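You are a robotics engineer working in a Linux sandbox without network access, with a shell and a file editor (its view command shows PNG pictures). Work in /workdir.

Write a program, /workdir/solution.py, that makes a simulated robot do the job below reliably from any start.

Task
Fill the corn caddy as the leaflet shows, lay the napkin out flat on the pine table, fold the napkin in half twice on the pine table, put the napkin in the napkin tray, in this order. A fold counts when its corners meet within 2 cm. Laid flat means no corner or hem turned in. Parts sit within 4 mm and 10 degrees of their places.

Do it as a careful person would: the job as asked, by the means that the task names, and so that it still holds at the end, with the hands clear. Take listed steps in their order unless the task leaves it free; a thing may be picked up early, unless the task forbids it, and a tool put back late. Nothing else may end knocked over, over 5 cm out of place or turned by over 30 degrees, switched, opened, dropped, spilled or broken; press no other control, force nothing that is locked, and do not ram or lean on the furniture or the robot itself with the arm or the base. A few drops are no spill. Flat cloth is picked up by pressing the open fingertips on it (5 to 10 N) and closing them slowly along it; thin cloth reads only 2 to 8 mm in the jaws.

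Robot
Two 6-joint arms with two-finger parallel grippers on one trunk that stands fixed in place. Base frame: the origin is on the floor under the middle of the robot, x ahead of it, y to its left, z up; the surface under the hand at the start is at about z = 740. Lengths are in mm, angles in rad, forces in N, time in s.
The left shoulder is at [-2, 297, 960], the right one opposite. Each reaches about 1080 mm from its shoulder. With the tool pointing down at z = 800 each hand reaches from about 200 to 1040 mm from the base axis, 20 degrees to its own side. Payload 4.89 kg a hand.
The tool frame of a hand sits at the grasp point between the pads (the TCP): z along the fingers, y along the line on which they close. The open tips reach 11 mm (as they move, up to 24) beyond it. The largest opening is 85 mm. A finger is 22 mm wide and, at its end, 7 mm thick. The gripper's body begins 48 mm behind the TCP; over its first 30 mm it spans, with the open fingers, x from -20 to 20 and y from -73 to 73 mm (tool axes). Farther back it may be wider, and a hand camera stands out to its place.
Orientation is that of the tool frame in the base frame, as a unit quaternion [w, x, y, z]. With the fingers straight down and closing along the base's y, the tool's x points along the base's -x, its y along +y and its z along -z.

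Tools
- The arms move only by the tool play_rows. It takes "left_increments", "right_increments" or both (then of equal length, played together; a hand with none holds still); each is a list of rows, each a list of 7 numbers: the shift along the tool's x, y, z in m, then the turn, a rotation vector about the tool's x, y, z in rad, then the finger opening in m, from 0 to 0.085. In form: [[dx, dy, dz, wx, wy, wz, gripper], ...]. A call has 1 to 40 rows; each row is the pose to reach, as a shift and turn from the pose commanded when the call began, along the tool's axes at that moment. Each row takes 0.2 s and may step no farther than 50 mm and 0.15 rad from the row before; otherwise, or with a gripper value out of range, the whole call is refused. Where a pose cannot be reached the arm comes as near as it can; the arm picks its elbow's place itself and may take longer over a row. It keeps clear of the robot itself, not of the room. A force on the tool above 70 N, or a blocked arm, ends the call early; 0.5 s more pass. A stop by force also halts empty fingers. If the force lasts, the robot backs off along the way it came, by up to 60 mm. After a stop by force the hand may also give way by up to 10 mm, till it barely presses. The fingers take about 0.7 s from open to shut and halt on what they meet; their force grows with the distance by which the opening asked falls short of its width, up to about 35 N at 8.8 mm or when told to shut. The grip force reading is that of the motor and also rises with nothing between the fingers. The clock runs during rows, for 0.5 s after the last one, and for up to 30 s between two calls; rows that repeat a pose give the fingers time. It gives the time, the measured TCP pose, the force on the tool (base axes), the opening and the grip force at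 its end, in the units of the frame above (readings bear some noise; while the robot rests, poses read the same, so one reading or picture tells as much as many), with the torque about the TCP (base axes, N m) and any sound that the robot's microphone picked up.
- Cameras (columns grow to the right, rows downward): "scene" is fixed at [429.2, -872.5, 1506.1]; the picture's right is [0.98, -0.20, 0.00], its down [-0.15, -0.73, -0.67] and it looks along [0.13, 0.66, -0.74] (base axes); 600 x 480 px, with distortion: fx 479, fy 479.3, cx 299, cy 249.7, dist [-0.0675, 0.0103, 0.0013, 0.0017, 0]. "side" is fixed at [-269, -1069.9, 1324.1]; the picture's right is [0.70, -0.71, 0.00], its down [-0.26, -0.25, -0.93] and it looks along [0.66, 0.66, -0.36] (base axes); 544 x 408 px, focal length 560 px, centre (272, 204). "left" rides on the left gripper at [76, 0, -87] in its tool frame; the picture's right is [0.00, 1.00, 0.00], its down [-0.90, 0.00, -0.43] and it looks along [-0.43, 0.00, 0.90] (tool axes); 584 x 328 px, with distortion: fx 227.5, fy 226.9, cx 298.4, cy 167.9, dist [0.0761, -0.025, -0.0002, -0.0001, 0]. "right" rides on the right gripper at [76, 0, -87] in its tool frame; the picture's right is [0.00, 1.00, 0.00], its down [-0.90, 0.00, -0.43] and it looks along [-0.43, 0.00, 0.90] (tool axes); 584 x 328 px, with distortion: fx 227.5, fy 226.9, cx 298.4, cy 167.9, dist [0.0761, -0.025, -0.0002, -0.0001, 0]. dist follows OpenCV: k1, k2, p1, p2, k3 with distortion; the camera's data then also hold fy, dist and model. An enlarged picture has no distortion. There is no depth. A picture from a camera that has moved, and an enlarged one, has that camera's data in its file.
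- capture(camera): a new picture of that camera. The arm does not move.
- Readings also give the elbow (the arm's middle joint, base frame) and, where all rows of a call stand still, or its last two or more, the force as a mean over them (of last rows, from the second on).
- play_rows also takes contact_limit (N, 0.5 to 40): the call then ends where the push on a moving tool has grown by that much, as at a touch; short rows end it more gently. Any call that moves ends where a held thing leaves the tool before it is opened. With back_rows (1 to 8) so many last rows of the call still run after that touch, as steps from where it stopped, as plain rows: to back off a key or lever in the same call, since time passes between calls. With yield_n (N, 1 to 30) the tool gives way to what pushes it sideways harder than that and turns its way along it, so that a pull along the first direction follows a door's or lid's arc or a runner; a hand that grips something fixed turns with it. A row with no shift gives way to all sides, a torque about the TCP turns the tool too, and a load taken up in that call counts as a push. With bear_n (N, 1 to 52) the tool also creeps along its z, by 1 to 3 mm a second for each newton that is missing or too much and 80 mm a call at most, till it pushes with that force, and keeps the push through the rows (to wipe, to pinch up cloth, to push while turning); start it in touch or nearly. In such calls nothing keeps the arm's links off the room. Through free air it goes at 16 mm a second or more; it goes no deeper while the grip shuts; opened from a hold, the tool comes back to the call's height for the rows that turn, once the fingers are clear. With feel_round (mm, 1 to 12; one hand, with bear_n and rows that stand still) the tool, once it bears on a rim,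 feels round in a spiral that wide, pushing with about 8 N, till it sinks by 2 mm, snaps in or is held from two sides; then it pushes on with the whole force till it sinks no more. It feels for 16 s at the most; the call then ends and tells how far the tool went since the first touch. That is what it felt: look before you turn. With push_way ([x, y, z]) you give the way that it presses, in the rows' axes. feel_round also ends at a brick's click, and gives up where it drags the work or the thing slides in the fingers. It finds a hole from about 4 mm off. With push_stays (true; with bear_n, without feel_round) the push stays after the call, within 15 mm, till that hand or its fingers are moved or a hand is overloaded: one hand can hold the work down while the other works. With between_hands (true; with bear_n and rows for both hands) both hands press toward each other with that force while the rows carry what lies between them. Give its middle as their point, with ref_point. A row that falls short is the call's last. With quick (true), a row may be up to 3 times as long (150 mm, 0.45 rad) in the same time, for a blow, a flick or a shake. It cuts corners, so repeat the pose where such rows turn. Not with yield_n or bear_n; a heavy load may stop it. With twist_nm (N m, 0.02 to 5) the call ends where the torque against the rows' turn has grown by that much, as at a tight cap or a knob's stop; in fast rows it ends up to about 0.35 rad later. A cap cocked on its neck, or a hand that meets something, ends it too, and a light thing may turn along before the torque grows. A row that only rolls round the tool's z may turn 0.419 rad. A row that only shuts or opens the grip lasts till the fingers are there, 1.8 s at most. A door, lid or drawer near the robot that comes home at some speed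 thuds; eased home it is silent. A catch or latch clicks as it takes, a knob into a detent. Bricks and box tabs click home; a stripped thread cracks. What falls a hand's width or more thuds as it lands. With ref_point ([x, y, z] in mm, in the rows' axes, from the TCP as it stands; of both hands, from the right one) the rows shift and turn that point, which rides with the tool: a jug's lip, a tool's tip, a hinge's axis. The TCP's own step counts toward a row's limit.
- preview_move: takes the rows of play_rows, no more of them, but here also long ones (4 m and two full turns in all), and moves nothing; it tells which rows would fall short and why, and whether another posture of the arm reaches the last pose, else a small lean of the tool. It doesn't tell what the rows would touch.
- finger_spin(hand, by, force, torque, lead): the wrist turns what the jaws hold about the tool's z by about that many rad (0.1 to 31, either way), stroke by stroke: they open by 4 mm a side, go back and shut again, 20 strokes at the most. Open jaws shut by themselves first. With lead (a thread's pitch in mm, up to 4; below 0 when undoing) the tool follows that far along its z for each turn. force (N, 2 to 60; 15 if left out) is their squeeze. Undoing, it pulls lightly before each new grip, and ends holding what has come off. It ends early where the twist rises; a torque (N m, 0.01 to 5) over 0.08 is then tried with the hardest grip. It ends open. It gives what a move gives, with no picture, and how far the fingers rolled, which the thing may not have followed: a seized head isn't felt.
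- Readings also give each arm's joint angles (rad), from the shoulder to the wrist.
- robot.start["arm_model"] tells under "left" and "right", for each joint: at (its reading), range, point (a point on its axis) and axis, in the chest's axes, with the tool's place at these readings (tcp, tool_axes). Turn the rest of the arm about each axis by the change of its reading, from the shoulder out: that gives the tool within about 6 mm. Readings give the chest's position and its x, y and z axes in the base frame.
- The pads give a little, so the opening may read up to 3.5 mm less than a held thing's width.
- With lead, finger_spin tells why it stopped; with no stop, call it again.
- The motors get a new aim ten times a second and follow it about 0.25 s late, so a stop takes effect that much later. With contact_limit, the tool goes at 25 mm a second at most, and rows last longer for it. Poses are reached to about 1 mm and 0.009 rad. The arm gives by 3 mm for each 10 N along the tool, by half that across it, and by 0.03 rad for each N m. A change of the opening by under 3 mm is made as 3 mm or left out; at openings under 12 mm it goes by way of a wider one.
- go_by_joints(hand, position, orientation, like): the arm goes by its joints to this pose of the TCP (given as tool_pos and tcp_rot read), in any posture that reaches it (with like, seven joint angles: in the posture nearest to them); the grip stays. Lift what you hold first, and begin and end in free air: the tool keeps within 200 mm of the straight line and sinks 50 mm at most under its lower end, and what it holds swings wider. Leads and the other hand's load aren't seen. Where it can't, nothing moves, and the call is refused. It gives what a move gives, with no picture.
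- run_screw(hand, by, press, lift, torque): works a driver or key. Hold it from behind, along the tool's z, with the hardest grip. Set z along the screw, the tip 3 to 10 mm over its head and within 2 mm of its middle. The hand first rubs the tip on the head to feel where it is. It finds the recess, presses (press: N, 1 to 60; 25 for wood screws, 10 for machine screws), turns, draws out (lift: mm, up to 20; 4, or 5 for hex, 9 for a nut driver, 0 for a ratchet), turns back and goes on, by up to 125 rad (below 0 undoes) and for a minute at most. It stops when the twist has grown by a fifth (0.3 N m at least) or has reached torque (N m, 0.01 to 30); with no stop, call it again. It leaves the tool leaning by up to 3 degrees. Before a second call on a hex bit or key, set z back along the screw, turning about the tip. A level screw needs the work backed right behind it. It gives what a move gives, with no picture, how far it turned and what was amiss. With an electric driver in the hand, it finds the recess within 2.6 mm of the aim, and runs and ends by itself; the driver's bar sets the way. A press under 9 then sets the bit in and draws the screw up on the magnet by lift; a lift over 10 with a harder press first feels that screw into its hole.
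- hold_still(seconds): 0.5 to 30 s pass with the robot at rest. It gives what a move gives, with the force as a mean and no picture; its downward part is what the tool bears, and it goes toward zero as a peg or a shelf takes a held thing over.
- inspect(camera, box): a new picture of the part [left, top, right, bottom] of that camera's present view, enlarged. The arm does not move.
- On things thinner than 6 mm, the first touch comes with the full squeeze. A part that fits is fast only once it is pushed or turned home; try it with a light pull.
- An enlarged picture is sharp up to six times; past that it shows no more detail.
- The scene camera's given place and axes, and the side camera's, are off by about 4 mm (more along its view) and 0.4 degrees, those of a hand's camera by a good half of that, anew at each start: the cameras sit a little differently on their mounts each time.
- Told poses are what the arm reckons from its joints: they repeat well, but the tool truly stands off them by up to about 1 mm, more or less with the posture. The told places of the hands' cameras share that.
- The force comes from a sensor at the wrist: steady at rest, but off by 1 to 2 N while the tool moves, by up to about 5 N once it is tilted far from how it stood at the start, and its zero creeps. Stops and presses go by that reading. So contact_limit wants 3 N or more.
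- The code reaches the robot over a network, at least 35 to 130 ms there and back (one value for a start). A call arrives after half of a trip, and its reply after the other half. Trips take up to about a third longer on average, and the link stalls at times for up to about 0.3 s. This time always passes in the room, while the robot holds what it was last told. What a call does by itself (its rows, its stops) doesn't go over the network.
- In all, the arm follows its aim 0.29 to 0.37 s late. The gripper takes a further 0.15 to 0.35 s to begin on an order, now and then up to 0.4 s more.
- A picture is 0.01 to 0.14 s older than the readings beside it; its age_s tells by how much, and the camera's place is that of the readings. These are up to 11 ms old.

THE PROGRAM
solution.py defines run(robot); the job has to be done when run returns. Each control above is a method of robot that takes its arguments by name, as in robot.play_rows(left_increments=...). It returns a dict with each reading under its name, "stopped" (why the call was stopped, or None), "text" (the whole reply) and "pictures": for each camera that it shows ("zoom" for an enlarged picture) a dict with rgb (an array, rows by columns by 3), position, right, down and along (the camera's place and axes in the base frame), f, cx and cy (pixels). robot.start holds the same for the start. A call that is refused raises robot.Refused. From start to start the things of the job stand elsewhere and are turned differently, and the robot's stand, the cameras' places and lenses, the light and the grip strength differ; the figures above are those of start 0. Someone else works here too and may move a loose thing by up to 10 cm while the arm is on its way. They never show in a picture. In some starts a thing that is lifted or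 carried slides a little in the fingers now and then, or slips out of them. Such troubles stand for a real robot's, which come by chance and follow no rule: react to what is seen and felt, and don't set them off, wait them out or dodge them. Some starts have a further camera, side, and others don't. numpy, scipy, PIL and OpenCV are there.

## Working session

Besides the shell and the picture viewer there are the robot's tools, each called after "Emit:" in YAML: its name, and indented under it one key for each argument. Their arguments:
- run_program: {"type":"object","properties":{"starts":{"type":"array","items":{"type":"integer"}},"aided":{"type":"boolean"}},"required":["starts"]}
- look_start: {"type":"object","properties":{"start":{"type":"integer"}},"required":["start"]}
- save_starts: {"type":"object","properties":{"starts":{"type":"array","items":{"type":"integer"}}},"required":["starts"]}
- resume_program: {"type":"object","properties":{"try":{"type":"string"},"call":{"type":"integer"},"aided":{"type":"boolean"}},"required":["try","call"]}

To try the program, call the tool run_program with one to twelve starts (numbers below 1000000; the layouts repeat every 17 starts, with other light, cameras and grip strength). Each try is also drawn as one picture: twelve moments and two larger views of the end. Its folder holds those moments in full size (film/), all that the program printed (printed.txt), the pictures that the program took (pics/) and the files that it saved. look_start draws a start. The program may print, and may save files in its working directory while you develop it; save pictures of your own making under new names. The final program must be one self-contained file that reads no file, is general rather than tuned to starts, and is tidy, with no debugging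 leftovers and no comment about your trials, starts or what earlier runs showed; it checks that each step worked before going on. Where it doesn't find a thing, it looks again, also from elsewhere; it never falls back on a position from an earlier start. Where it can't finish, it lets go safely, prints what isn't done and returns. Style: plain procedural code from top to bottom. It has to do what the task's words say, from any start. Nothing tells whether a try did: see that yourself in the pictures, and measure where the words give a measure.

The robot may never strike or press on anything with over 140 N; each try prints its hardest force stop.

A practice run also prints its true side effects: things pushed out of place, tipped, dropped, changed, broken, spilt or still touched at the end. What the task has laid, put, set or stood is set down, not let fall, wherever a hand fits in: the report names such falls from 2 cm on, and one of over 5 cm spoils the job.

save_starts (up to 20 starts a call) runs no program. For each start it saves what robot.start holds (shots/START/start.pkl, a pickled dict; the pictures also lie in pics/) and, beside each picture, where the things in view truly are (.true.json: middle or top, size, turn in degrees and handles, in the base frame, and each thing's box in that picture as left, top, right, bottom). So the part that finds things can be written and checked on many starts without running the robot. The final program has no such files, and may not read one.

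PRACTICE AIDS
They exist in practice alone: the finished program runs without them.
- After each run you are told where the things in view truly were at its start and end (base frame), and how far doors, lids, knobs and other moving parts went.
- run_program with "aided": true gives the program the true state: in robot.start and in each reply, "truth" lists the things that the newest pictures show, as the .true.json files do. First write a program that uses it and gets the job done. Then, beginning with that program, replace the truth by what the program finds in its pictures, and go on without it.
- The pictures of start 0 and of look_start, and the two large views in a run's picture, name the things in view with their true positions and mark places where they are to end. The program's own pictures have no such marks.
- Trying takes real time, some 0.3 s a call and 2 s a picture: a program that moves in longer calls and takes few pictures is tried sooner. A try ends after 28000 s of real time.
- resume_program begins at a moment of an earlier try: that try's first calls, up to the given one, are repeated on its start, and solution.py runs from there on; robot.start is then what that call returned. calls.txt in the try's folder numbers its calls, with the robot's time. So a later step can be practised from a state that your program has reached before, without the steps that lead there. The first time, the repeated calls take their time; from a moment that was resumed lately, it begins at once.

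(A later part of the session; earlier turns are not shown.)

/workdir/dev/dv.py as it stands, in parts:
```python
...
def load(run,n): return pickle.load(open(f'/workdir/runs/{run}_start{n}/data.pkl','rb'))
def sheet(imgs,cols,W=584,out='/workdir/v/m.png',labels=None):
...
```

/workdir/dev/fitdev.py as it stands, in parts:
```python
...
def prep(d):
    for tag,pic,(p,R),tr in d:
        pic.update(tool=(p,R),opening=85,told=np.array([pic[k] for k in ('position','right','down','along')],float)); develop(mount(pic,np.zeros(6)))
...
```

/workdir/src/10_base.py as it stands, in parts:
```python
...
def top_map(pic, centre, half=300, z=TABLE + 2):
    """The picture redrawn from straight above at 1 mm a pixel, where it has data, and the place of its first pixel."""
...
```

```bash
cd /workdir && cat src/30_finding.py src/35_survey.py
```

```text
# ---------------------------------------------------------------- finding things

def ramp(value, low, high):
    return np.clip((value - low) / (high - low), 0, 1)


def develop(pic):
    """Adds the picture's tones, and for each of SHADES how much each pixel looks like it, judged against the pine."""
    L = np.log(smooth(pic['rgb'], 0.6) + 6)
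    tint = np.dstack([L[..., 0] - L[..., 1], L[..., 2] - L[..., 1], L[..., 1]])
    pine = (np.abs(tint[..., :2] - (0.21, -0.4)) < (0.09, 0.13)).all(2) & (tint[..., 2] > np.percentile(tint[..., 2], 80) - 0.5)
    tint -= np.median(tint[pine], 0) if pine.mean() > 0.05 else (0.21, -0.4, 5)
    r, b, light = np.moveaxis(tint, 2, 0)
    neutral = ramp(np.abs(r + 0.55 * b), 0.14, 0.07) * ramp(b, 0.6, 0.45)
    pine = (neutral > 0.9) & (np.abs(b - 0.3 * light) < 0.14) & (light > -0.8)
    sheen, shadow = (local_mean(v, pine, min(0.06 * pic['f'], 25)) for v in (b, light))
    white = neutral * ramp(b - sheen, 0.05, 0.15)
    pic['shades'] = np.float32(np.dstack([
        ramp(b, -0.15, -0.45) * ramp(r, 0.45, 0.3), ramp(r, 0.15, 0.4) * ramp(b, 0.55, 0.4) * ramp(b + r, -0.3, 0),
        ramp(b, 0.35, 0.6) * ramp(r, -0.25, -0.1), white, np.maximum(white, neutral * ramp(light - shadow, -0.15, -0.35)),
        ramp(-r - 0.6 * b, 0.08, 0.22) * ramp(b, -0.3, -0.15),
        ramp(light, -0.3, -0.55) * ramp(r + 0.55 * b, 0.03, 0.09) * ramp(r + b, 0.55, 0.4),
        neutral * ramp(np.abs(b - sheen), 0.2, 0.12) * ramp(light, -1.1, -0.8)]))
    L = np.log(smooth(pic['rgb'], 0.6) + 14)
    pic['tones'] = 0.6 * L.mean(2, keepdims=True) + 1.6 * (L - L.mean(2, keepdims=True))
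    return pic


def mount(pic, error):
    """Sets a hand camera's place and axes right by the error of its mount (shift and turn, in the tool frame)."""
    R = pic['tool'][1]
    pic['position'] = pic['told'][0] + R @ error[:3]
    pic['right'], pic['down'], pic['along'] = Rotation.from_rotvec(R @ error[3:]).apply(pic['told'][1:])
    return pic


def photo(points=None, hand='right'):
    """A picture of a hand's camera: all of it, or enlarged so that it just holds the points."""
    p, R = pose(hand)
    if points is None:
        pic = capture(hand)
    else:
        first, (p0, R0) = state['lenses'][hand]
        px = project(first, (points - p) @ R @ R0.T + p0)
        size = np.array(first['rgb'].shape[1::-1], float)
        half = size * np.clip((np.ptp(px, axis=0) / size).max(), 1 / 6, 1) / 2
        centre = np.clip((px.min(0) + px.max(0)) / 2, half, size - half)
        pic = enlarge(hand, [*(centre - half), *(centre + half)])
    pic = {**pic, 'tool': (p, R), 'opening': width(hand), 'told': np.array([pic[k] for k in ('position', 'right', 'down', 'along')], float)}
    dev_keep(pic)  #dev
    return develop(mount(pic, state['mount'][hand]))


def surround(items, margin):
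    points = np.vstack([placed(item, SHAPES[item['kind']]['spots'][:, :3]) for item in items])
    return np.vstack([points + margin * step for step in np.vstack([np.eye(3), -np.eye(3)])])


def likeness(kind, places, axes, pics):
    """How well the pictures' shades agree with the thing at each of the places."""
    spots = SHAPES[kind]['spots']
    total, count = 0, 1e-6
    for pic in pics:
        points = places.mean(0) + spots[:, :3] @ axes.T
        facing = ((spots[:, 3:6] @ axes.T) * unit(pic['position'] - points)).sum(1)
        use = (facing > 0.2) & in_view(pic, points) & ~hidden(points, pic['position'], [thing(kind, places.mean(0), axes)])
        if use.any():
            px = np.round(project(pic, places[:, None] + spots[use, :3] @ axes.T)).astype(int)
            shades = pic['shades'][np.clip(px[..., 1], 0, pic['rgb'].shape[0] - 1), np.clip(px[..., 0], 0, pic['rgb'].shape[1] - 1),
                                   spots[use, 7].astype(int)]
            total, count = total + shades @ facing[use], count + facing[use].sum()
    return total / count + np.zeros(len(places))


def silhouette(pic, item, shade=None):
    skin = SHAPES[item['kind']]['skin']
    px = np.round(project(pic, placed(item, skin[:, :3] if shade is None else skin[skin[:, 7] == shade, :3]))).astype(int)
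    mask = np.zeros(pic['rgb'].shape[:2], np.uint8)
    px = px[((px >= 0) & (px < mask.shape[::-1])).all(1)]
    mask[px[:, 1], px[:, 0]] = 1
    return grow(mask, 1 + 3.5 * pic['f'] / dist(item['p'], pic['position']))


def account_for(item, pics):
    """Takes a thing that has been found out of the pictures' shades, so that it is not found again."""
    for pic in pics:
        for shade in set(SHAPES[item['kind']]['skin'][:, 7].astype(int)):
            pic['shades'][silhouette(pic, item, shade), shade] = 0


def patches(shade, pics, centre, half, heights, size, most):
    """The places where all pictures show the shade over about `size`, clearest first."""
    g = np.arange(-half, half, 3.0)
    cells = centre[:2] + np.dstack(np.meshgrid(g, g)).reshape(-1, 2)
    votes = []
    for z in heights:
        points = np.c_[cells, np.full(len(cells), z)]
        maps, views = [], []
        for pic in pics:
            px = project(pic, points)
            views.append(((px >= 0) & (px < pic['rgb'].shape[1::-1])).all(1).reshape(len(g), -1))
            maps.append(smooth(sample(pic['shades'][..., SHADES.index(shade)], px).reshape(len(g), -1) * views[-1], size / 12))
        count = np.sum(views, 0)
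        votes.append((np.sum(np.sqrt(maps) * views, 0) / np.maximum(count, min(len(pics), 2))) ** 2)
    vote = np.max(votes, 0)
    peaks = np.flatnonzero((vote == cv2.dilate(vote, disc(int(size / 4) + 1))) & (vote > 0.12))
    chosen = []
    for k in peaks[np.argsort(-vote.flat[peaks])]:
        if len(chosen) < most and all(dist(cells[k], other) > size * 0.7 for other in chosen):
            chosen.append(cells[k])
    return chosen


def resting(kind, axes, spot):
    """The thing turned by `axes`, with its middle over the spot and its lowest point level with it."""
    lowest = (SHAPES[kind]['edges'][:, :3] @ axes[2]).min()
    return thing(kind, spot - at_height(axes @ SHAPES[kind]['middle'], lowest), axes)


def search(kind, near, z, postures, span, pics):
    """The thing in each posture at its likeliest place with its middle about `near`, likeliest first."""
    g = np.linspace(-span, span, 9)
    shifts = np.dstack([*np.meshgrid(g, g), np.zeros((9, 9))]).reshape(-1, 3)
    found = []
    for axes in postures:
        places = resting(kind, axes, at_height(near, z))['p'] + shifts
        like = likeness(kind, places, axes, pics)
        found.append({**thing(kind, places[like.argmax()], axes), 'like': like.max()})
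    return sorted(found, key=lambda item: -item['like'])


def rated(item, pics):
    like = likeness(item['kind'], item['p'][None], item['R'], pics)[0]
    return {**item, 'like': like, 'merit': item['met'] + 0.5 * like}


FLAT = (8, 8, 0.2, 0.05, 0.05, 6)   # the play of a thing that stands flat on the table
LOOSE = (8, 8, 4, 12, 12, 12)       # and of one that may lean


def find_base(kind, pics, centre, half):
    """Finds the caddy or the seasoning board."""
    found = []
    for near in patches({'caddy': 'green', 'board': 'brown'}[kind], pics, centre, half, [TABLE + 8], 170, 3):
        rough = search(kind, near, TABLE, [turned(UP, a) for a in range(0, 360, 12)], 32, pics)[0]
        for flip in (0, 180):
            close = search(kind, rough['p'][:2], TABLE, [turned(UP, flip + a) @ rough['R'] for a in range(-6, 7, 3)], 8, pics)[0]
            found.append(rated(fit(close, pics, FLAT, (9, 4, 2)), pics))
    best = max(found, key=lambda item: item['merit'], default=None)
    return best if best and best['met'] > 0.3 and best['like'] > 0.35 else None


def support(point, bases):
    """The height of what a thing at this point rests on."""
    for base in bases:
        half = SHAPES[base['kind']]['pieces'][0]['half']
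        if (np.abs((at_height(point, TABLE) - base['p']) @ base['R']) < half + 1).all():
            return TABLE + half[2] + 0.5
    return TABLE


def find_part(kind, pics, centre, half, known):
    """Finds a loose part, standing or lying, among what is not yet accounted for."""
    shade = {'salt': 'white', 'chili': 'red', 'lavender': 'purple', 'lid': 'white'}.get(kind, 'yellow')
    bases = [item for item in known if item['kind'] in ('caddy', 'board')]
    lying = [turned(UP, a) @ turned([0, 1, 0], 90) for a in range(0, 360, 20)]
    postures = {'holder': lying, 'lid': [np.eye(3)]}.get(kind, [np.eye(3), *lying])
    places = patches(shade, pics, centre, half, TABLE + np.array([9, 19, 30, 42]), 18 if kind == 'holder' else 30, 6)
    if kind == 'salt':
        places += patches('steel', pics, centre, half, TABLE + np.array([60, 72]), 26, 4)
    rough = []
    for near in places:
        found = search(kind, near, support(near, bases), postures, 16, pics)
        upright = [item for item in found[2:] if item['R'][2, 2] > 0.9]
        turned_round = [item for item in found if item['R'][:, 2] @ found[0]['R'][:, 2] < -0.9][:1]
        rough += found[:2] + upright + turned_round
    enough = max([item['like'] for item in rough], default=0) * (0.3 if kind == 'salt' else 0.6)
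    found = [rated(fit(item, pics, LOOSE, (7, 4, 2), known), pics) for item in rough if item['like'] >= enough]
    dev_found(kind, found)  #dev
    best = max(found, key=lambda item: item['merit'], default=None)
    return best if best and best['met'] > 0.25 and best['like'] > 0.2 else None


# ---------------------------------------------------------------- surveying the table

CRUISE = 892.0                      # TCP height at which the hand and its load clear everything on the table
CORNER = np.array([0.0, -1050.0])   # where the map of the table begins
CELL = 10                           # its cells' size


def yaw_of(R):
    return wrap(heading(R[:, 1]) - 90)


def travel(p, R, opening=None, loaded=False):
    """Takes the right hand there by way of cruising height, with the wrist turning through the middle of its range."""
    p0, R0 = pose('right')
    legs = [{'right': (at_height(p0, CRUISE),)}] if p0[2] < CRUISE - 8 else []
    if abs(yaw_of(R) - yaw_of(R0)) > 60 or dist(p, p0) > 250:
        between = (p0 + p) / 2
        out = between[:2] - ARM_AXIS['right']
        legs.append({'right': (at_height(ARM_AXIS['right'] + unit(out) * max(dist(out, 0), 310), max(between[2], CRUISE)),
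                               down((yaw_of(R) + yaw_of(R0)) / 2))})
    legs += [{'right': (at_height(p, max(p[2], CRUISE - 8)), R, opening)}, {'right': ()}]
    return glide(legs, carrying=True) if loaded else hurry(legs)


def aim_at(target, yaw, back, height, tilt=0):
    """Holds the right hand's camera `height` above the table and `back` from the target, looking along `yaw`."""
    R = down(yaw, tilt)
    travel(at_height(target[:2] - back * towards(yaw), TABLE + height) - R @ (76, 0, -87), R, 85)


def find_caddy():
    """Looks for the caddy from above, first where it was last seen."""
    last = [state['caddy']['p'][:2]] if 'caddy' in state else []
    for spot in last + [pose('right')[0][:2], (450, -380), (500, -100), (500, -650), (750, -380)]:
        aim_at(np.maximum(spot, (400, -700)), 0, 70, 400)
        pic = photo()
        caddy = find_base('caddy', [pic], pic['position'], 350)
        if caddy:
            state['caddy'] = caddy
            return True
    return False


def calibrate():
    """Finds the error of the right camera's mount from four views of the caddy."""
    caddy, pics = state['caddy'], []
    for yaw, back, height, tilt in ((100, 260, 330, 20), (100, 70, 270, 0), (0, 60, 270, 0), (-100, 70, 270, 0)):
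        aim_at(caddy['p'], yaw, back, height, tilt)
        pics.append(photo(surround([caddy], 22)))
    caddy, error = find_base('caddy', pics, caddy['p'], 150) or caddy, state['mount']['right']
    stiffness = 1 / np.array([20, 20, 0.1, 0.001, 0.001, 0.1, 3, 3, 4, 0.008, 0.008, 0.008]) ** 2
    for reach in (10, 6, 3, 2, 1.5):
        found = [edges_near(caddy, mount(pic, error), reach, []) for pic in pics]
        if not all(found):
            return False
        slopes = [np.c_[lever(f, middle(caddy), np.eye(3)), -lever(f, pic['position'], pic['tool'][1])] for f, pic in zip(found, pics)]
        x = match_edges(found, slopes, stiffness, np.r_[0, 0, TABLE - caddy['p'][2], 0, 0, 0, -error], reach)[0]
        caddy, error = nudged(caddy, x, middle(caddy), np.eye(3)), error + x[6:]
    views = [fit(caddy, [mount(pic, error)], FLAT, (2,)) for pic in pics]
    log('calib', error[:3].round(1), np.degrees(error[3:]).round(2), [(round(v['met'], 2), round(dist(v['p'], caddy['p']), 2)) for v in views])  #dev
    if any(view['met'] < 0.45 or dist(view['p'], caddy['p']) > 1 for view in views):
        return False
    state['mount']['right'], state['caddy'] = error, thing('caddy', at_height(caddy['p'], TABLE), turned(UP, heading(caddy['R'][:, 0])))
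    return True


def seat_of(k):
    return thing(SEATS[k][0], placed(state['caddy'], SEATS[k][1]), np.eye(3))


def known_things(but=None):
    loose = [item for item in state['loose'] if item is not but]
    return [state['caddy'], *state['board'], *[seat_of(k) for k in state['seated']], *loose]


def table_edge(pics):
    """The x of the table's edge next to the robot."""
    steps = 0
    for pic in pics:
        rgb, seen, origin = top_map(pic, state['caddy']['p'] + (-60, 100, 0), 300, TABLE - 1)
        step = np.gradient(smooth(np.log(rgb.mean(2) + 6), 2), axis=1) * ~grow(~seen, 7)
        steps = steps + np.sort(step, axis=0)[150:450].mean(0)
    return origin[0] + np.argmax(steps[:310])


def clutter_in(pic, known, smallest):
    """Where the picture shows neither pine nor a known thing, in patches at least `smallest` across."""
    scale = pic['f'] / 1.2 / (pic['position'][2] - TABLE)
    other = pic['shades'][..., SHADES.index('wood')] < 0.3
    for item in known:
        other &= ~silhouette(pic, item)
    other = cv2.morphologyEx(np.uint8(other), cv2.MORPH_CLOSE, disc(int(7 * scale) + 1))
    return grow(cv2.morphologyEx(other, cv2.MORPH_OPEN, disc(int(smallest * scale / 2))), 4 * scale)


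def clutter_heights(pics, known):
    """For each cell of the table, the height up to which no picture has seen through it."""
    X, Y = np.meshgrid(np.arange(120) * CELL, np.arange(175) * CELL)
    cells = CORNER + np.dstack([X, Y]) + CELL / 2
    clutter = [clutter_in(pic, known, 22) for pic in pics]
    heights, blocked = np.full(X.shape, TABLE, np.float32), cells[..., 0] > state['edge'] + 15
    for z in TABLE + np.arange(2, 300, 10):
        points = np.dstack([cells, np.full(X.shape, z)])
        for pic, mask in zip(pics, clutter):
            px = project(pic, points)
            ahead = unit(points - pic['position']) @ pic['along'] > 0.58
            blocked &= ~(ahead & ((px >= 0) & (px < mask.shape[::-1])).all(2) & ~sample(mask, px))
        heights[blocked] = z + 10
    return heights


def survey(shift=(0, 0)):
    """Looks the table behind the caddy over from three sides and notes what is where."""
    centre = state['caddy']['p'] + (175 + shift[0], shift[1] - 10, 0)
    field = centre + np.array([(x, y, 20) for x in (-235, 235) for y in (-250, 250)])
    wide, close = [], []
    for yaw, back, tilt in ((-90, 300, 18), (0, 170, 6), (90, 300, 18)):
        aim_at(centre, yaw, back, 470, tilt)
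        wide.append(photo())
        close.append(photo(centre + (field - centre) * 0.8))
    state['tag_survey'] = len(state['kept'])  #dev
    read_survey(wide, close, centre)


def read_survey(wide, close, centre):
    state['caddy'] = find_base('caddy', wide + close, state['caddy']['p'], 200) or state['caddy']
    board = find_base('board', wide + close, centre, 250)
    state['board'], state['loose'], state['edge'] = [board] if board else [], [], table_edge(wide)
    for pic in close:
        pic['shades'][clutter_in(pic, known_things(), 75)] = 0
    for item in known_things():
        account_for(item, close)
    wanted = [SEATS[k][0] for k in range(len(SEATS)) if k not in state['seated']]
    for kind in sorted(wanted, key=['cup', 'lid', 'lavender', 'chili', 'holder', 'salt'].index):
        item = find_part(kind, close, centre, 340, known_things())
        item = dev_check(kind, item)  #dev
        if item:
            state['loose'].append(item)
            account_for(item, close)
    state['clutter'] = clutter_heights(wide, known_things())


def relief(centre, but=None, half=330):
    """The heights of everything round `centre` at 1 mm a pixel, as they are and widened by 2, 4 and 7 mm, and their origin."""
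    origin = np.round(centre[:2]) - half
    cells = (origin - CORNER + np.dstack(np.meshgrid(np.arange(2 * half), np.arange(2 * half)))) / CELL - 0.5
    top = sample(state['clutter'], cells)
    for item in known_things(but):
        points = placed(item, SHAPES[item['kind']]['skin'][:, :3])
        px = np.round(points[:, :2] - origin).astype(int)
        there = ((px >= 0) & (px < 2 * half)).all(1)
        np.maximum.at(top, (px[there, 1], px[there, 0]), points[there, 2] + 0.5)
    top = cv2.morphologyEx(top, cv2.MORPH_CLOSE, disc(5))
    return [top, *[cv2.dilate(top, disc(r)) for r in (2, 4, 7)]], origin


def hand_points(opening):
    """Points on the hand's surface, dense on its fingertips."""
    points = []
    for k, (low, high) in enumerate(hand_boxes(opening)):
        counts = ((high - low) / (4 if k in (0, 1, 4, 5) else 12)).astype(int) + 2
        grid = np.stack(np.meshgrid(*[np.linspace(a, b, n) for a, b, n in zip(low, high, counts)]), -1).reshape(-1, 3)
        points.append(grid[(grid[:, 2] == high[2]) | (grid[:, 0] == low[0]) | (grid[:, 0] == high[0])])
    return np.vstack(points)


def crowding(ground, p, R, opening):
    """How badly the hand at this pose is hemmed in: 0 with room to spare, over 10 where it would touch."""
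    maps, origin = ground
    key = ('hand', round(opening))
    if key not in state:
        state[key] = hand_points(opening)
    points = state[key] @ R.T + p
    depths = [(sample(heights, points[:, :2] - origin) + 0.7 - points[:, 2]).max() for heights in maps]
    return sum(weight * (np.clip(depth, 0, 2) / 2 + np.clip(depth, 0, 40) / 80) for weight, depth in zip((20, 6, 2, 0.7), depths))
```

```bash
cd /workdir && cat src/40_caddy.py dev/devtools.py dev/caddytools.py dev/c2.py dev/t.py dev/fitdev.py dev/dv.py
```

```text
# ---------------------------------------------------------------- filling the caddy

# For each part: its width, the height on it that the fingertips reach down to when it stands, and where it is held lying.
HOLDS = {'salt': (34, 40, 45), 'chili': (34, 40, 45), 'lavender': (34, 40, 45), 'cup': (50, 19, 30), 'lid': (15, 13.5, 19),
         'holder': (17, 34, 42)}
MOST_YAW = 135


def turn_onto(a, b):
    return Rotation.align_vectors([b], [a])[0].as_matrix()


def reachable(p, R):
    wrist = p - 242 * R[:, 2]
    return abs(yaw_of(R)) <= MOST_YAW and 215 < dist(wrist[:2], ARM_AXIS['right']) < 860


def grips(item):
    """The ways to take a part, as (drawback, what can be done with it then, TCP, tool axes, its width in the jaws)."""
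    across, tips, hold = HOLDS[item['kind']]
    axis, tip = item['R'][:, 2], reach_of_tips(across)
    if axis[2] > 0.75:
        for yaw in range(-120, 121, 15):
            for higher in (0, 9) if across > 20 else (0,):
                yield (abs(yaw) / 200 + higher / 6, 'seat', placed(item, (0, 0, tips + higher + tip)),
                       turn_onto(UP, axis) @ down(yaw), across)
        return
    way, rise = heading(axis), np.degrees(np.arcsin(axis[2]))
    R = down(way, rise - 45)
    if abs(way) <= 110 and rise > -12:
        for depth in (14, 10, 7, 5):
            yield (7 - min(depth, 7), 'erect', placed(item, (0, 0, hold)) - R @ (-11, 0, tip) - depth * UP, R, across)
    length = 2 * SHAPES[item['kind']]['middle'][2]
    for depth in (11, 6.5, 3, -4):
        for turn in (0, 180, 15, -15, 195, 165):
            R = down(wrap(way + turn))
            for along in (-6, 3, -14):
                for aside in (0, 3, -3):
                    yield (4 + max(6.5 - depth, 0) + abs(wrap(turn, 180)) / 10 + abs(along + 6) / 15 + abs(aside) / 3, 'move',
                           placed(item, (0, 0, hold + along)) + (tip - depth) * UP + aside * R[:, 1], R, across)
        for turn in (90, -90):
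            R = down(wrap(way + turn))
            for aside in (0, 4, -4, 7, -7):
                yield (7 + 2 * max(6.5 - depth, 0) + abs(aside) / 4, 'move',
                       middle(item) + (reach_of_tips(length) - depth) * UP + aside * R[:, 0], R, length)


def best_grip(item):
    ground = relief(item['p'], item)
    best = None
    for drawback, purpose, p, R, across in sorted(grips(item), key=lambda grip: grip[0]):
        if best and drawback >= best['cost']:
            break
        for spare in (14, 8) if reachable(p, R) else ():
            cost = drawback + (14 - spare) / 6 + crowding(ground, p, R, across + spare)
            if best is None or cost < best['cost']:
                best = {'cost': cost, 'purpose': purpose, 'p': p, 'R': R, 'width': across, 'opening': across + spare}
    return best


def note(old, new):
    state['loose'] = [item for item in state['loose'] if item is not old] + ([new] if new else [])
    return new


def examine(item, yaw):
    """Takes two close looks at a part, the last along `yaw`, and gives its exact pose, or None if it is not there."""
    pics, others = [], known_things(item)
    for view in (yaw - 75 * np.sign(yaw + 0.1), yaw):
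        aim_at(middle(item), view, 105, 240)
        pics.append(photo(surround([item], 14)))
    found = fit(item, pics, LOOSE, (6, 3, 1.5), others)
    if found['met'] < 0.5:
        found = max(found, find_part(item['kind'], pics, middle(item), 36, others) or found, key=lambda f: f['met'])
        found = fit(found, pics, LOOSE, (1.5,), others)
    met = min(fit(found, [pic], FLAT, (1.5,), others)['met'] for pic in pics)
    log('examine', item['kind'], 'met %.2f %.2f like %.2f moved %.1f' % (found['met'], met, rated(found, pics)['like'], dist(middle(found), middle(item))), dev_error(found))  #dev
    return note(item, found if met > 0.3 and found['met'] > 0.38 else None)


def sits(item, k):
    off = item['p'] - seat_of(k)['p']
    log('sits', k, off.round(1), 'tilt %.1f' % np.degrees(np.arccos(min(item['R'][2, 2], 1))))  #dev
    return dist(off[:2], 0) < 3.2 and abs(off[2]) < 3 and item['R'][2, 2] > np.cos(np.radians(8))


def lower(p, force):
    """Takes the right hand straight to `p` until it meets something, and tells how far short it stopped."""
    glide([{'right': (p,)}], step=5, contact_limit=force)
    return pose('right')[0][2] - p[2]


def in_world(held):
    p, R = pose('right')
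    return thing(held['kind'], p + R @ held['p'], R @ held['R'])


def in_tool(item):
    p, R = pose('right')
    return thing(item['kind'], R.T @ (item['p'] - p), R.T @ item['R'])


def gripping(across):
    return across - 6 < width('right') < across + 5


def let_go():
    """Opens the right hand a little, draws it back and raises it."""
    p, R = pose('right')
    glide([{'right': (None, None, min(width('right') + 12, 85)), 'rows': 2}, {'right': ()}, {'right': ()},
           {'right': (p - 28 * R[:, 2] + 8 * UP,), 'rows': 2}, {'right': (at_height(p - 28 * R[:, 2], max(CRUISE, p[2] + 36)),)}])


def pick(item, grip):
    """Takes the part and lifts it. Gives its pose in the tool frame, or None."""
    p, R = grip['p'], grip['R']
    travel(p, R, grip['opening'])
    glide([{'right': (at_height(p, min(p[2] + 55, CRUISE)),)}])
    short = lower(p, 5)
    if short > 3.5:
        log('BLOCKED', short)  #dev
        glide([{'right': (at_height(p, CRUISE),)}])
        return None
    if short > 0.8:
        glide([{'right': (pose('right')[0] + 0.8 * UP,)}])
    glide([{'right': (None, None, max(grip['width'] - 14, 0)), 'rows': 3}, {'right': ()}])
    held = in_tool(item)
    if grip['width'] == HOLDS[item['kind']][0]:
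        held['R'] = turn_onto(held['R'][:, 2], held['R'][:, 2] * (1, 0, 1)) @ held['R']
        held['p'][1] = 0
    log('shut', width('right'), state['now']['right_gripper_force'], 'short %.1f' % short)  #dev
    if gripping(grip['width']) and glide([{'right': (pose('right')[0] + 15 * UP,), 'rows': 2}, {'right': (at_height(p, CRUISE),)}],
                                         carrying=True) and gripping(grip['width']):
        return held
    let_go()
    return None


def see_held(held, pic):
    """Measures where the part sits in the fingers, also after it has slid."""
    R, play = pic['tool'][1], (5, 0.7, 5, 1, 6, 1)
    item = in_world(held)
    found = fit(item, [pic], play, (4, 2, 1.5), axes=R)
    if found['met'] < 0.5:
        slid = [nudged(item, np.array([x, 0, z, 0, turn, 0]), pic['tool'][0] + 14 * R[:, 2], R)
                for x in (-7, 0, 7) for z in (-7, 0, 7, 14) for turn in (-0.3, 0, 0.3)]
        found = max([found] + [fit(start, [pic], play, (6, 3, 1.5), axes=R) for start in slid], key=lambda f: f['met'])
    new = in_tool(found)
    log('held met %.2f' % found['met'], (new['p'] - held['p']).round(1), 'turn %.1f' % np.degrees(np.arcsin(np.cross(held['R'][:, 2], new['R'][:, 2])[1])), dev_error(found))  #dev
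    return new if found['met'] > 0.3 else held


def upright_with(held, yaw):
    """The tool's axes that stand the held part upright."""
    return turn_onto(down(yaw) @ held['R'][:, 2], UP) @ down(yaw)


def free_place(held, grip, old):
    """A clear spot on the table near the caddy to stand or lay the held part on: the TCP, the tool's axes and the part."""
    ground = relief(state['caddy']['p'] + (100, 0, 0), old, 520)
    room = cv2.distanceTransform(np.uint8(ground[0][0] < TABLE + 3), cv2.DIST_L2, 5)
    spots = ground[1] + np.dstack(np.meshgrid(np.arange(100, 940, 20), np.arange(100, 940, 20))).reshape(-1, 2)
    spots = spots[(spots[:, 0] > state['edge'] + 95) & (dist(spots, ARM_AXIS['right']) > 310)]
    lack = np.clip(80 - sample(room, spots - ground[1]), 0, None)
    if grip['purpose'] == 'move':
        turn = heading(down(0) @ held['R'][:, 2])
        options = [down(wrap(way - turn)) for way in (0, 40, -40, 75, -75)]
    else:
        options = [upright_with(held, yaw) for yaw in (90, -90, 60, -60, 120, -120)]
    best = None
    for spot in spots[np.argsort(8 * lack + dist(spots, state['caddy']['p'][:2]))[:60]]:
        for R in options:
            item = resting(held['kind'], R @ held['R'], at_height(spot, TABLE))
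            p = item['p'] - R @ held['p']
            if reachable(p, R):
                cost = crowding(ground, p + 12 * UP, R, grip['opening'] + 10)
                if best is None or cost < best[0]:
                    best = cost, p, R, item
        if best and best[0] == 0:
            break
    return best[1:]


def put_down(held, grip, old):
    """Stands or lays the held part on a clear spot, and gives where it is then."""
    p, R, item = free_place(held, grip, old)
    if not travel(p, R, loaded=True):
        let_go()
        return None
    if grip['purpose'] != 'move':
        held = see_held(held, photo(surround([in_world(held)], 14)))
        R = upright_with(held, yaw_of(R))
        item = resting(held['kind'], R @ held['R'], at_height(middle(item), TABLE))
        p = item['p'] - R @ held['p']
    carried = glide([{'right': (p + 22 * UP, R)}], carrying=True)
    if carried:
        log('put down short %.1f' % (lower(p - 3 * UP, 4) - 3))  #dev
        #real lower(p - 3 * UP, 4)
    let_go()
    return item if carried else None


def seat_pose(held, k, yaw):
    R = upright_with(held, yaw)
    return seat_of(k)['p'] - R @ held['p'], R


def see_caddy(pic, others):
    caddy = fit(state['caddy'], [pic], (3, 3, 0.5, 0.1, 0.1, 1.5), (5, 2, 1.5), others)
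    log('caddy met %.2f' % caddy['met'], (caddy['p'] - state['caddy']['p']).round(1))  #dev
    if caddy['met'] < 0.42:
        return False
    state['caddy'] = thing('caddy', caddy['p'], turned(UP, heading(caddy['R'][:, 0])))
    return True


def seat(held, k, grip, old):
    """Sets the held part into its place on the caddy. Gives where it is then, or None if that is not known."""
    depth = SEATS[k][2] - SEATS[k][1][2]
    for attempt in range(4):
        ground = relief(state['caddy']['p'], old)
        wished = 0 if held['R'][2, 2] < -0.9 else np.sign(SEATS[k][1][0]) * 90
        poses = {yaw: seat_pose(held, k, yaw) for yaw in range(-120, 121, 15)}
        yaw = min(poses, key=lambda yaw: abs(yaw - wished) / 100 + crowding(ground, *poses[yaw], grip['width'] + 12)
                  + 50 * (not reachable(*poses[yaw])))
        if not (travel(*poses[yaw], loaded=True) and gripping(grip['width'])):
            break
        others = [in_world(held)] + known_things(old)[1:]
        pic = photo()
        if not see_caddy(pic, others):
            state['caddy'] = find_base('caddy', [pic], state['caddy']['p'], 200) or state['caddy']
            continue
        held = see_held(held, photo(surround([in_world(held)], 14)))
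        p, R = seat_pose(held, k, yaw)
        if not glide([{'right': (p + (depth + 12) * UP, R)}, {'right': ()}], carrying=True):
            break
        pic = photo(surround([in_world(held), {**in_world(held), 'p': seat_of(k)['p']}], 20))
        held = see_held(held, pic)
        if not see_caddy(pic, [in_world(held)] + others[1:]):
            continue
        p, R = seat_pose(held, k, yaw)
        glide([{'right': (p + (depth + 4) * UP, R)}, {'right': ()}], carrying=True)
        short = lower(p - 1.5 * UP, 7) - 1.5
        log('seat', k, 'yaw', yaw, 'short %.1f' % short, state['now']['right_force'])  #dev
        if short > 2.5 and attempt:
            act('play_rows', **increments(track_of([{'right': (), 'rows': 2}], 1, 1)), bear_n=9, feel_round=5, push_way=(-R[2]).tolist())
            short = lower(at_height(pose('right')[0], p[2] - 1.5), 7) - 1.5
            log('felt short %.1f' % short)  #dev
        if short <= 2.5:
            let_go()
            return seat_of(k)
    if not gripping(grip['width']):
        let_go()
        return None
    return put_down(held, grip, old)


def handle(item, k):
    """Moves a part one step on towards its seat: onto a clear spot, upright, or into the seat. Gives where it is then."""
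    grip = best_grip(item)
    log('grip', item['kind'], grip and (grip['purpose'], round(grip['cost'], 1), round(yaw_of(grip['R'])), grip['opening']))  #dev
    held = grip and pick(item, grip)
    if not held:
        return item
    if grip['purpose'] == 'seat' or (grip['purpose'] == 'erect' and item['kind'] == 'holder'):
        return note(item, seat(held, k, grip, item))
    return note(item, put_down(held, grip, item))


def fill_one(seats):
    """Brings the part that is easiest to take into one of these seats, and tells whether it is seen to sit there."""
    item, misses = None, 0
    for attempt in range(14):
        if item is None:
            choices = [(best_grip(part), k, part) for k in seats for part in state['loose'] if part['kind'] == SEATS[k][0]]
            choices = [(grip['cost'], k, part) for grip, k, part in choices if grip]
            if not choices:
                survey([(0, 0), (0, -170), (0, 170), (-110, 0), (90, 0)][misses % 5])
                misses += 1
                continue
            _, k, item = min(choices, key=lambda choice: choice[0])
        grip = best_grip(item)
        at_seat = dist(item['p'], seat_of(k)['p']) < 5
        item = examine(item, 75 * np.sign(SEATS[k][1][0] + 1) if at_seat or not grip else np.clip(yaw_of(grip['R']), -110, 110))
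        if item and sits(item, k):
            note(item, None)
            state['seated'].append(k)
            return True
        item = item and handle(item, k)
        if item is None:
            survey()
    return False


def fill_caddy():
    """Fills the caddy in the leaflet's order, and tells whether every part is in its place."""
    state.update(seated=[], loose=[], board=[])
    if not any(find_caddy() and calibrate() for attempt in range(4)):
        return False
    survey()
    for step in ((0, 1, 2), (3,), (4,), (5, 6)):
        for _ in step:
            if not fill_one([k for k in step if k not in state['seated']]):
                return False
    return True


import json, os
STARTS={(600,0):0,(555,78):1,(560,-1):2,(560,20):3,(554,83):4,(547,122):5,(558,54):6,(553,91):7,(556,72):8,(640,119):9,(560,8):10,(560,4):11,(561,15):12,(560,-8):13,(643,106):14,(557,60):15,(620,-22):16}
def startno(robot):
    p=robot.start['left_tool_pos']
    return STARTS[min(STARTS,key=lambda k:np.hypot(k[0]-p[0],k[1]-p[1]))]
def log(*a):
    open('log.txt','a').write('%.1f '%state['now']['clock']+' '.join(map(str,a))+'\n')
def info():
    return str([np.round(pose(h)[0]).astype(int).tolist() for h in HANDS]).replace(' ','')+' '+str([width(h) for h in HANDS])
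def truth(name):
    return [t for t in state.get('truth') or [] if t['name']==name]
def gaps():
    n=truth('napkin')
    if not n: return None
    k=np.array(n[0]['own_corners'])
    return [round(float(dist(k[i],k[j]))) for i,j in ((0,1),(2,3),(1,2),(3,0),(0,2),(1,3))]
def dev_view(rgb,seen,o,c):
    n=truth('napkin'); state['k']=state.get('k',0)+1
    np.savez_compressed('map%02d.npz'%state['k'],rgb=rgb,seen=seen,o=o,true=np.array(n[0]['own_corners']) if n else 0,open=n[0]['lies_open'] if n else 0)
    if not c: log('VIEW',state['k'],'none'); return
    fs=flat_sheet(c) if c['share']>.8 else None; b=box_of(c)
    log('VIEW',state['k'],'share %.2f'%c['share'],'open',n and n[0]['lies_open'],'miss',fs and '/'.join(str(round(m.max())) for m in fs['missing']),'box',dist(b,np.roll(b,1,0)).round().astype(int).tolist(),'gaps',gaps(),'z',n and [int(p[2]-740) for p in n[0]['own_corners']],'real',round(time.time()-state['t0']))
def begin(robot):
    state.update(robot=robot,now=robot.start,truth=robot.start.get('truth'),t0=time.time())
    state['opening']={h:(lambda w:0 if w<15 else min(w,85))(robot.start[h+'_width']) for h in HANDS}
import pickle
KIND={'salt shaker':'salt','chili shaker':'chili','lavender shaker':'lavender','butter cup':'cup','butter cup lid':'lid','corn holder':'holder','corn caddy':'caddy','seasoning board':'board'}
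def dev_keep(pic):
    state.setdefault('kept',[]).append({**{k:v for k,v in pic.items()},'truth':state.get('truth'),'mount':state['mount'].copy(),'clock':state['now']['clock']})
def dev_found(kind,found): pass
def true_of(item):
    c=[t for t in state.get('truth') or [] if KIND.get(t['name'])==item['kind']]
    return min(c,key=lambda t:dist(t['centre'],middle(item))) if c else None
def dev_error(item):
    t=true_of(item)
    return '' if not t else 'ERR %s tilt %.0f/%d'%((middle(item)-t['centre']).round(1),np.degrees(np.arccos(min(1,item['R'][2,2]))),t['tilt'])
def dev_check(kind,item):
    t=item and true_of(item)
    if not item or (t and dist(t['centre'],middle(item))>5): log('DETECT',kind,item and (middle(item).round(),round(item['met'],2),round(item['like'],2)),t and t['centre'])
    return item
def dev_save():
    keep=[{k:(cv2.imencode('.png',v)[1] if k=='rgb' else v) for k,v in p.items()} for p in state.get('kept',[])]
    pickle.dump(keep,open('kept.pkl','wb'))
def run(robot):
    begin(robot)
    state['lenses']={h:(robot.start['pictures'][h],pose(h)) for h in HANDS}; state['mount']={h:np.zeros(6) for h in HANDS}
    try:
        hurry([{'left':([420,430,1080],down(-20),85)}])
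        log('RESULT',fill_caddy(),'edge',state.get('edge'),'real',round(time.time()-state['t0']))
        aim_at(state['caddy']['p'],0,100,330); photo()
    finally:
        dev_save()
exec(open('/workdir/dev/fitdev.py').read())
for f in ('src/35_survey.py','src/40_caddy.py'): exec(open(f).read(),g)
g['dev_check']=lambda k,i:i; globals().update(g)
store=pickle.load(open('dev/fit021.pkl','rb')); ims=[]
for n in NS:
    d=load('021',n); prep(d); c,items=store[n]
    for x in d: correct(x[1],c)
    state.update(caddy=items[0],seated=[],loose=[]); t0=time.time()
    read_survey([d[k][1] for k in (0,2,4)],[d[k][1] for k in (1,3,5)],items[0]['p']+[175,-10,0]); out=''
    for f in known_things():
        kind=f['kind']; t=min((i for i in items if i['kind']==kind),key=lambda i:dist(middle(i),middle(f))); ax=0 if kind in('caddy','board') else 2
        e=dist(middle(t),middle(f)); a=np.degrees(np.arccos(min(1,t['R'][:,ax]@f['R'][:,ax])))
        out+=' %s %d/%d'%(kind[:2],f['met']*100,f['like']*100)+('!%.0f,%.0f'%(e,a) if e>2.5 or a>6 else '')
    print(n,out,state['edge'],round(time.time()-t0,1)); t0=time.time()
    state['loose']=[i for i in items if i['kind'] not in('caddy','board')]; out=''
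    for it in state['loose']:
        b=best_grip(it); out+=' %s %s %.1f y%d w%d,'%(it['kind'][:2],b['purpose'],b['cost'],yaw_of(b['R']),b['opening'])
    print('     ',out,round(time.time()-t0,1))
    if n in (1,9,11,15):
        r,o=relief(items[0]['p']+[100,0,0],None,520); ims.append(cv2.applyColorMap(np.uint8(np.sqrt((r[0]-740)/300)*255),cv2.COLORMAP_TURBO)[...,::-1])
sheet(ims,4,400)
import sys,ast,time; sys.path.insert(0,'/workdir/dev')
from dv import *
g=use('10_base.py','20_shapes.py','30_finding.py'); g['dev_found']=lambda k,f:g.__setitem__('LAST',f); globals().update(g)
KIND={'salt shaker':'salt','chili shaker':'chili','lavender shaker':'lavender','butter cup':'cup','butter cup lid':'lid','corn holder':'holder','corn caddy':'caddy','seasoning board':'board'}
H={'salt':65,'chili':65,'lavender':65,'cup':40,'lid':25,'holder':67,'caddy':32,'board':37}
def true_things(d):
    T={(t['name'],tuple(t['centre'])):t for x in d for t in x[3] if 'centre' in t and t['name'] in KIND}
    out=[]
    for (nm,c),t in T.items():
        k=KIND[nm]; o=dict(thing(k,np.array(c)-[0,0,H[k]/2],turned(UP,t['yaw'])),tag=nm+str(c),t=t)
        if t['tilt']==0: o['p'][2]=t['foot_top_z'][0]
        out.append(o)
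    return out
def flips(o):
    t=o['t']; c=np.array(t['centre']); out=[]
    for s in (90,-90,0,180):
        R=turned(UP,t['yaw']+s)@turned([0,1,0],t['tilt']); out.append({**o,'R':R,'p':c-R[:,2]*H[o['kind']]/2})
    return out
def prep(d):
    for tag,pic,(p,R),tr in d:
        pic.update(tool=(p,R),opening=85,told=np.array([pic[k] for k in ('position','right','down','along')],float)); develop(mount(pic,np.zeros(6)))
correct=mount
def calib(item,pics,c=None,reaches=(8,4,2,1.5)):
    c=np.zeros(6) if c is None else c
    st=1/np.r_[20,20,.3,.002,.002,.1,3,3,3,.008,.008,.008]**2
    for reach in reaches:
        for p in pics: correct(p,c)
        found=[edges_near(item,p,reach,[]) for p in pics]; ce=middle(item)
        x,met=match_edges(found,[np.c_[lever(f,ce,np.eye(3)),-lever(f,p['position'],p['tool'][1])] for f,p in zip(found,pics)],st,np.r_[0,0,740-item['p'][2],0,0,0,-c],reach)
        item=nudged(item,x,ce,np.eye(3)); c=c+x[6:]
    for p in pics: correct(p,c)
    return item,c,met
def draw(pic,items,s=1.5):
    im=cv2.resize(pic['rgb'],None,fx=s,fy=s,interpolation=cv2.INTER_CUBIC)
    for it in items:
        f=edges_near(it,pic,1,[o for o in items if o is not it])
        if f:
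            for q in (project(pic,f['X'])+.5)*s-.5: cv2.circle(im,(int(q[0]*16),int(q[1]*16)),10,(0,255,255),-1,cv2.LINE_AA,4)
    return im
NS=(0,1,4,5,7,9,10,11,13,14,15,16)
import pickle,numpy as np,cv2
from PIL import Image
def load(run,n): return pickle.load(open(f'/workdir/runs/{run}_start{n}/data.pkl','rb'))
def sheet(imgs,cols,W=584,out='/workdir/v/m.png',labels=None):
    ims=[cv2.resize(np.ascontiguousarray(i),(W,int(i.shape[0]*W/i.shape[1])),interpolation=cv2.INTER_AREA if i.shape[1]>W else cv2.INTER_CUBIC) for i in imgs]
    H=max(i.shape[0] for i in ims); rows=(len(ims)+cols-1)//cols; M=np.zeros((rows*H,cols*W,3),np.uint8)
    for k,i in enumerate(ims):
        if i.ndim==2: i=np.dstack([i]*3)
        i=np.ascontiguousarray(i)
        if labels: cv2.putText(i,str(labels[k]),(3,13),0,.45,(0,255,255),1)
        M[k//cols*H:k//cols*H+i.shape[0],k%cols*W:(k%cols+1)*W]=i
    Image.fromarray(M).save(out)
def use(*files):
    g={'log':print}
    for f in files: exec(open('/workdir/src/'+f).read(),g)
    return g
def plane_view(g,pic,o,u,v,ur,vr,s=3,grid=10):
    U,V=np.meshgrid(np.arange(ur[0],ur[1],1/s),np.arange(vr[0],vr[1],1/s))
    px=g['project'](pic,np.array(o)+U[...,None]*np.array(u)+V[...,None]*np.array(v)).astype(np.float32)
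    im=cv2.remap(pic['rgb'],px[...,0],px[...,1],cv2.INTER_CUBIC)
    if grid:
        for a in range(-300,300,grid):
            x=int(round((a-ur[0])*s)); y=int(round((a-vr[0])*s)); c=(0,255,255) if a%(5*grid)==0 else (0,120,160)
            if 0<=x<im.shape[1]: im[::3,x]=c
            if 0<=y<im.shape[0]: im[y,::3]=c
    return im
```

```bash
cd /workdir && cat > dev/t3.py <<'E'
exec(open('/workdir/dev/fitdev.py').read())
for f in ('src/35_survey.py','src/40_caddy.py'): exec(open(f).read(),g)
globals().update(g)
store=pickle.load(open('dev/fit021.pkl','rb')); ims=[]
for n in (0,11,16):
    d=load('021',n); prep(d); c,items=store[n]
    for k in (0,2,4):
        rgb,seen,o=top_map(d[k][1],items[0]['p']+(100,100,0),520,739); ims.append(rgb)
sheet(ims,3,400)
E
python3 dev/t3.py
```

```text
(no output)
```

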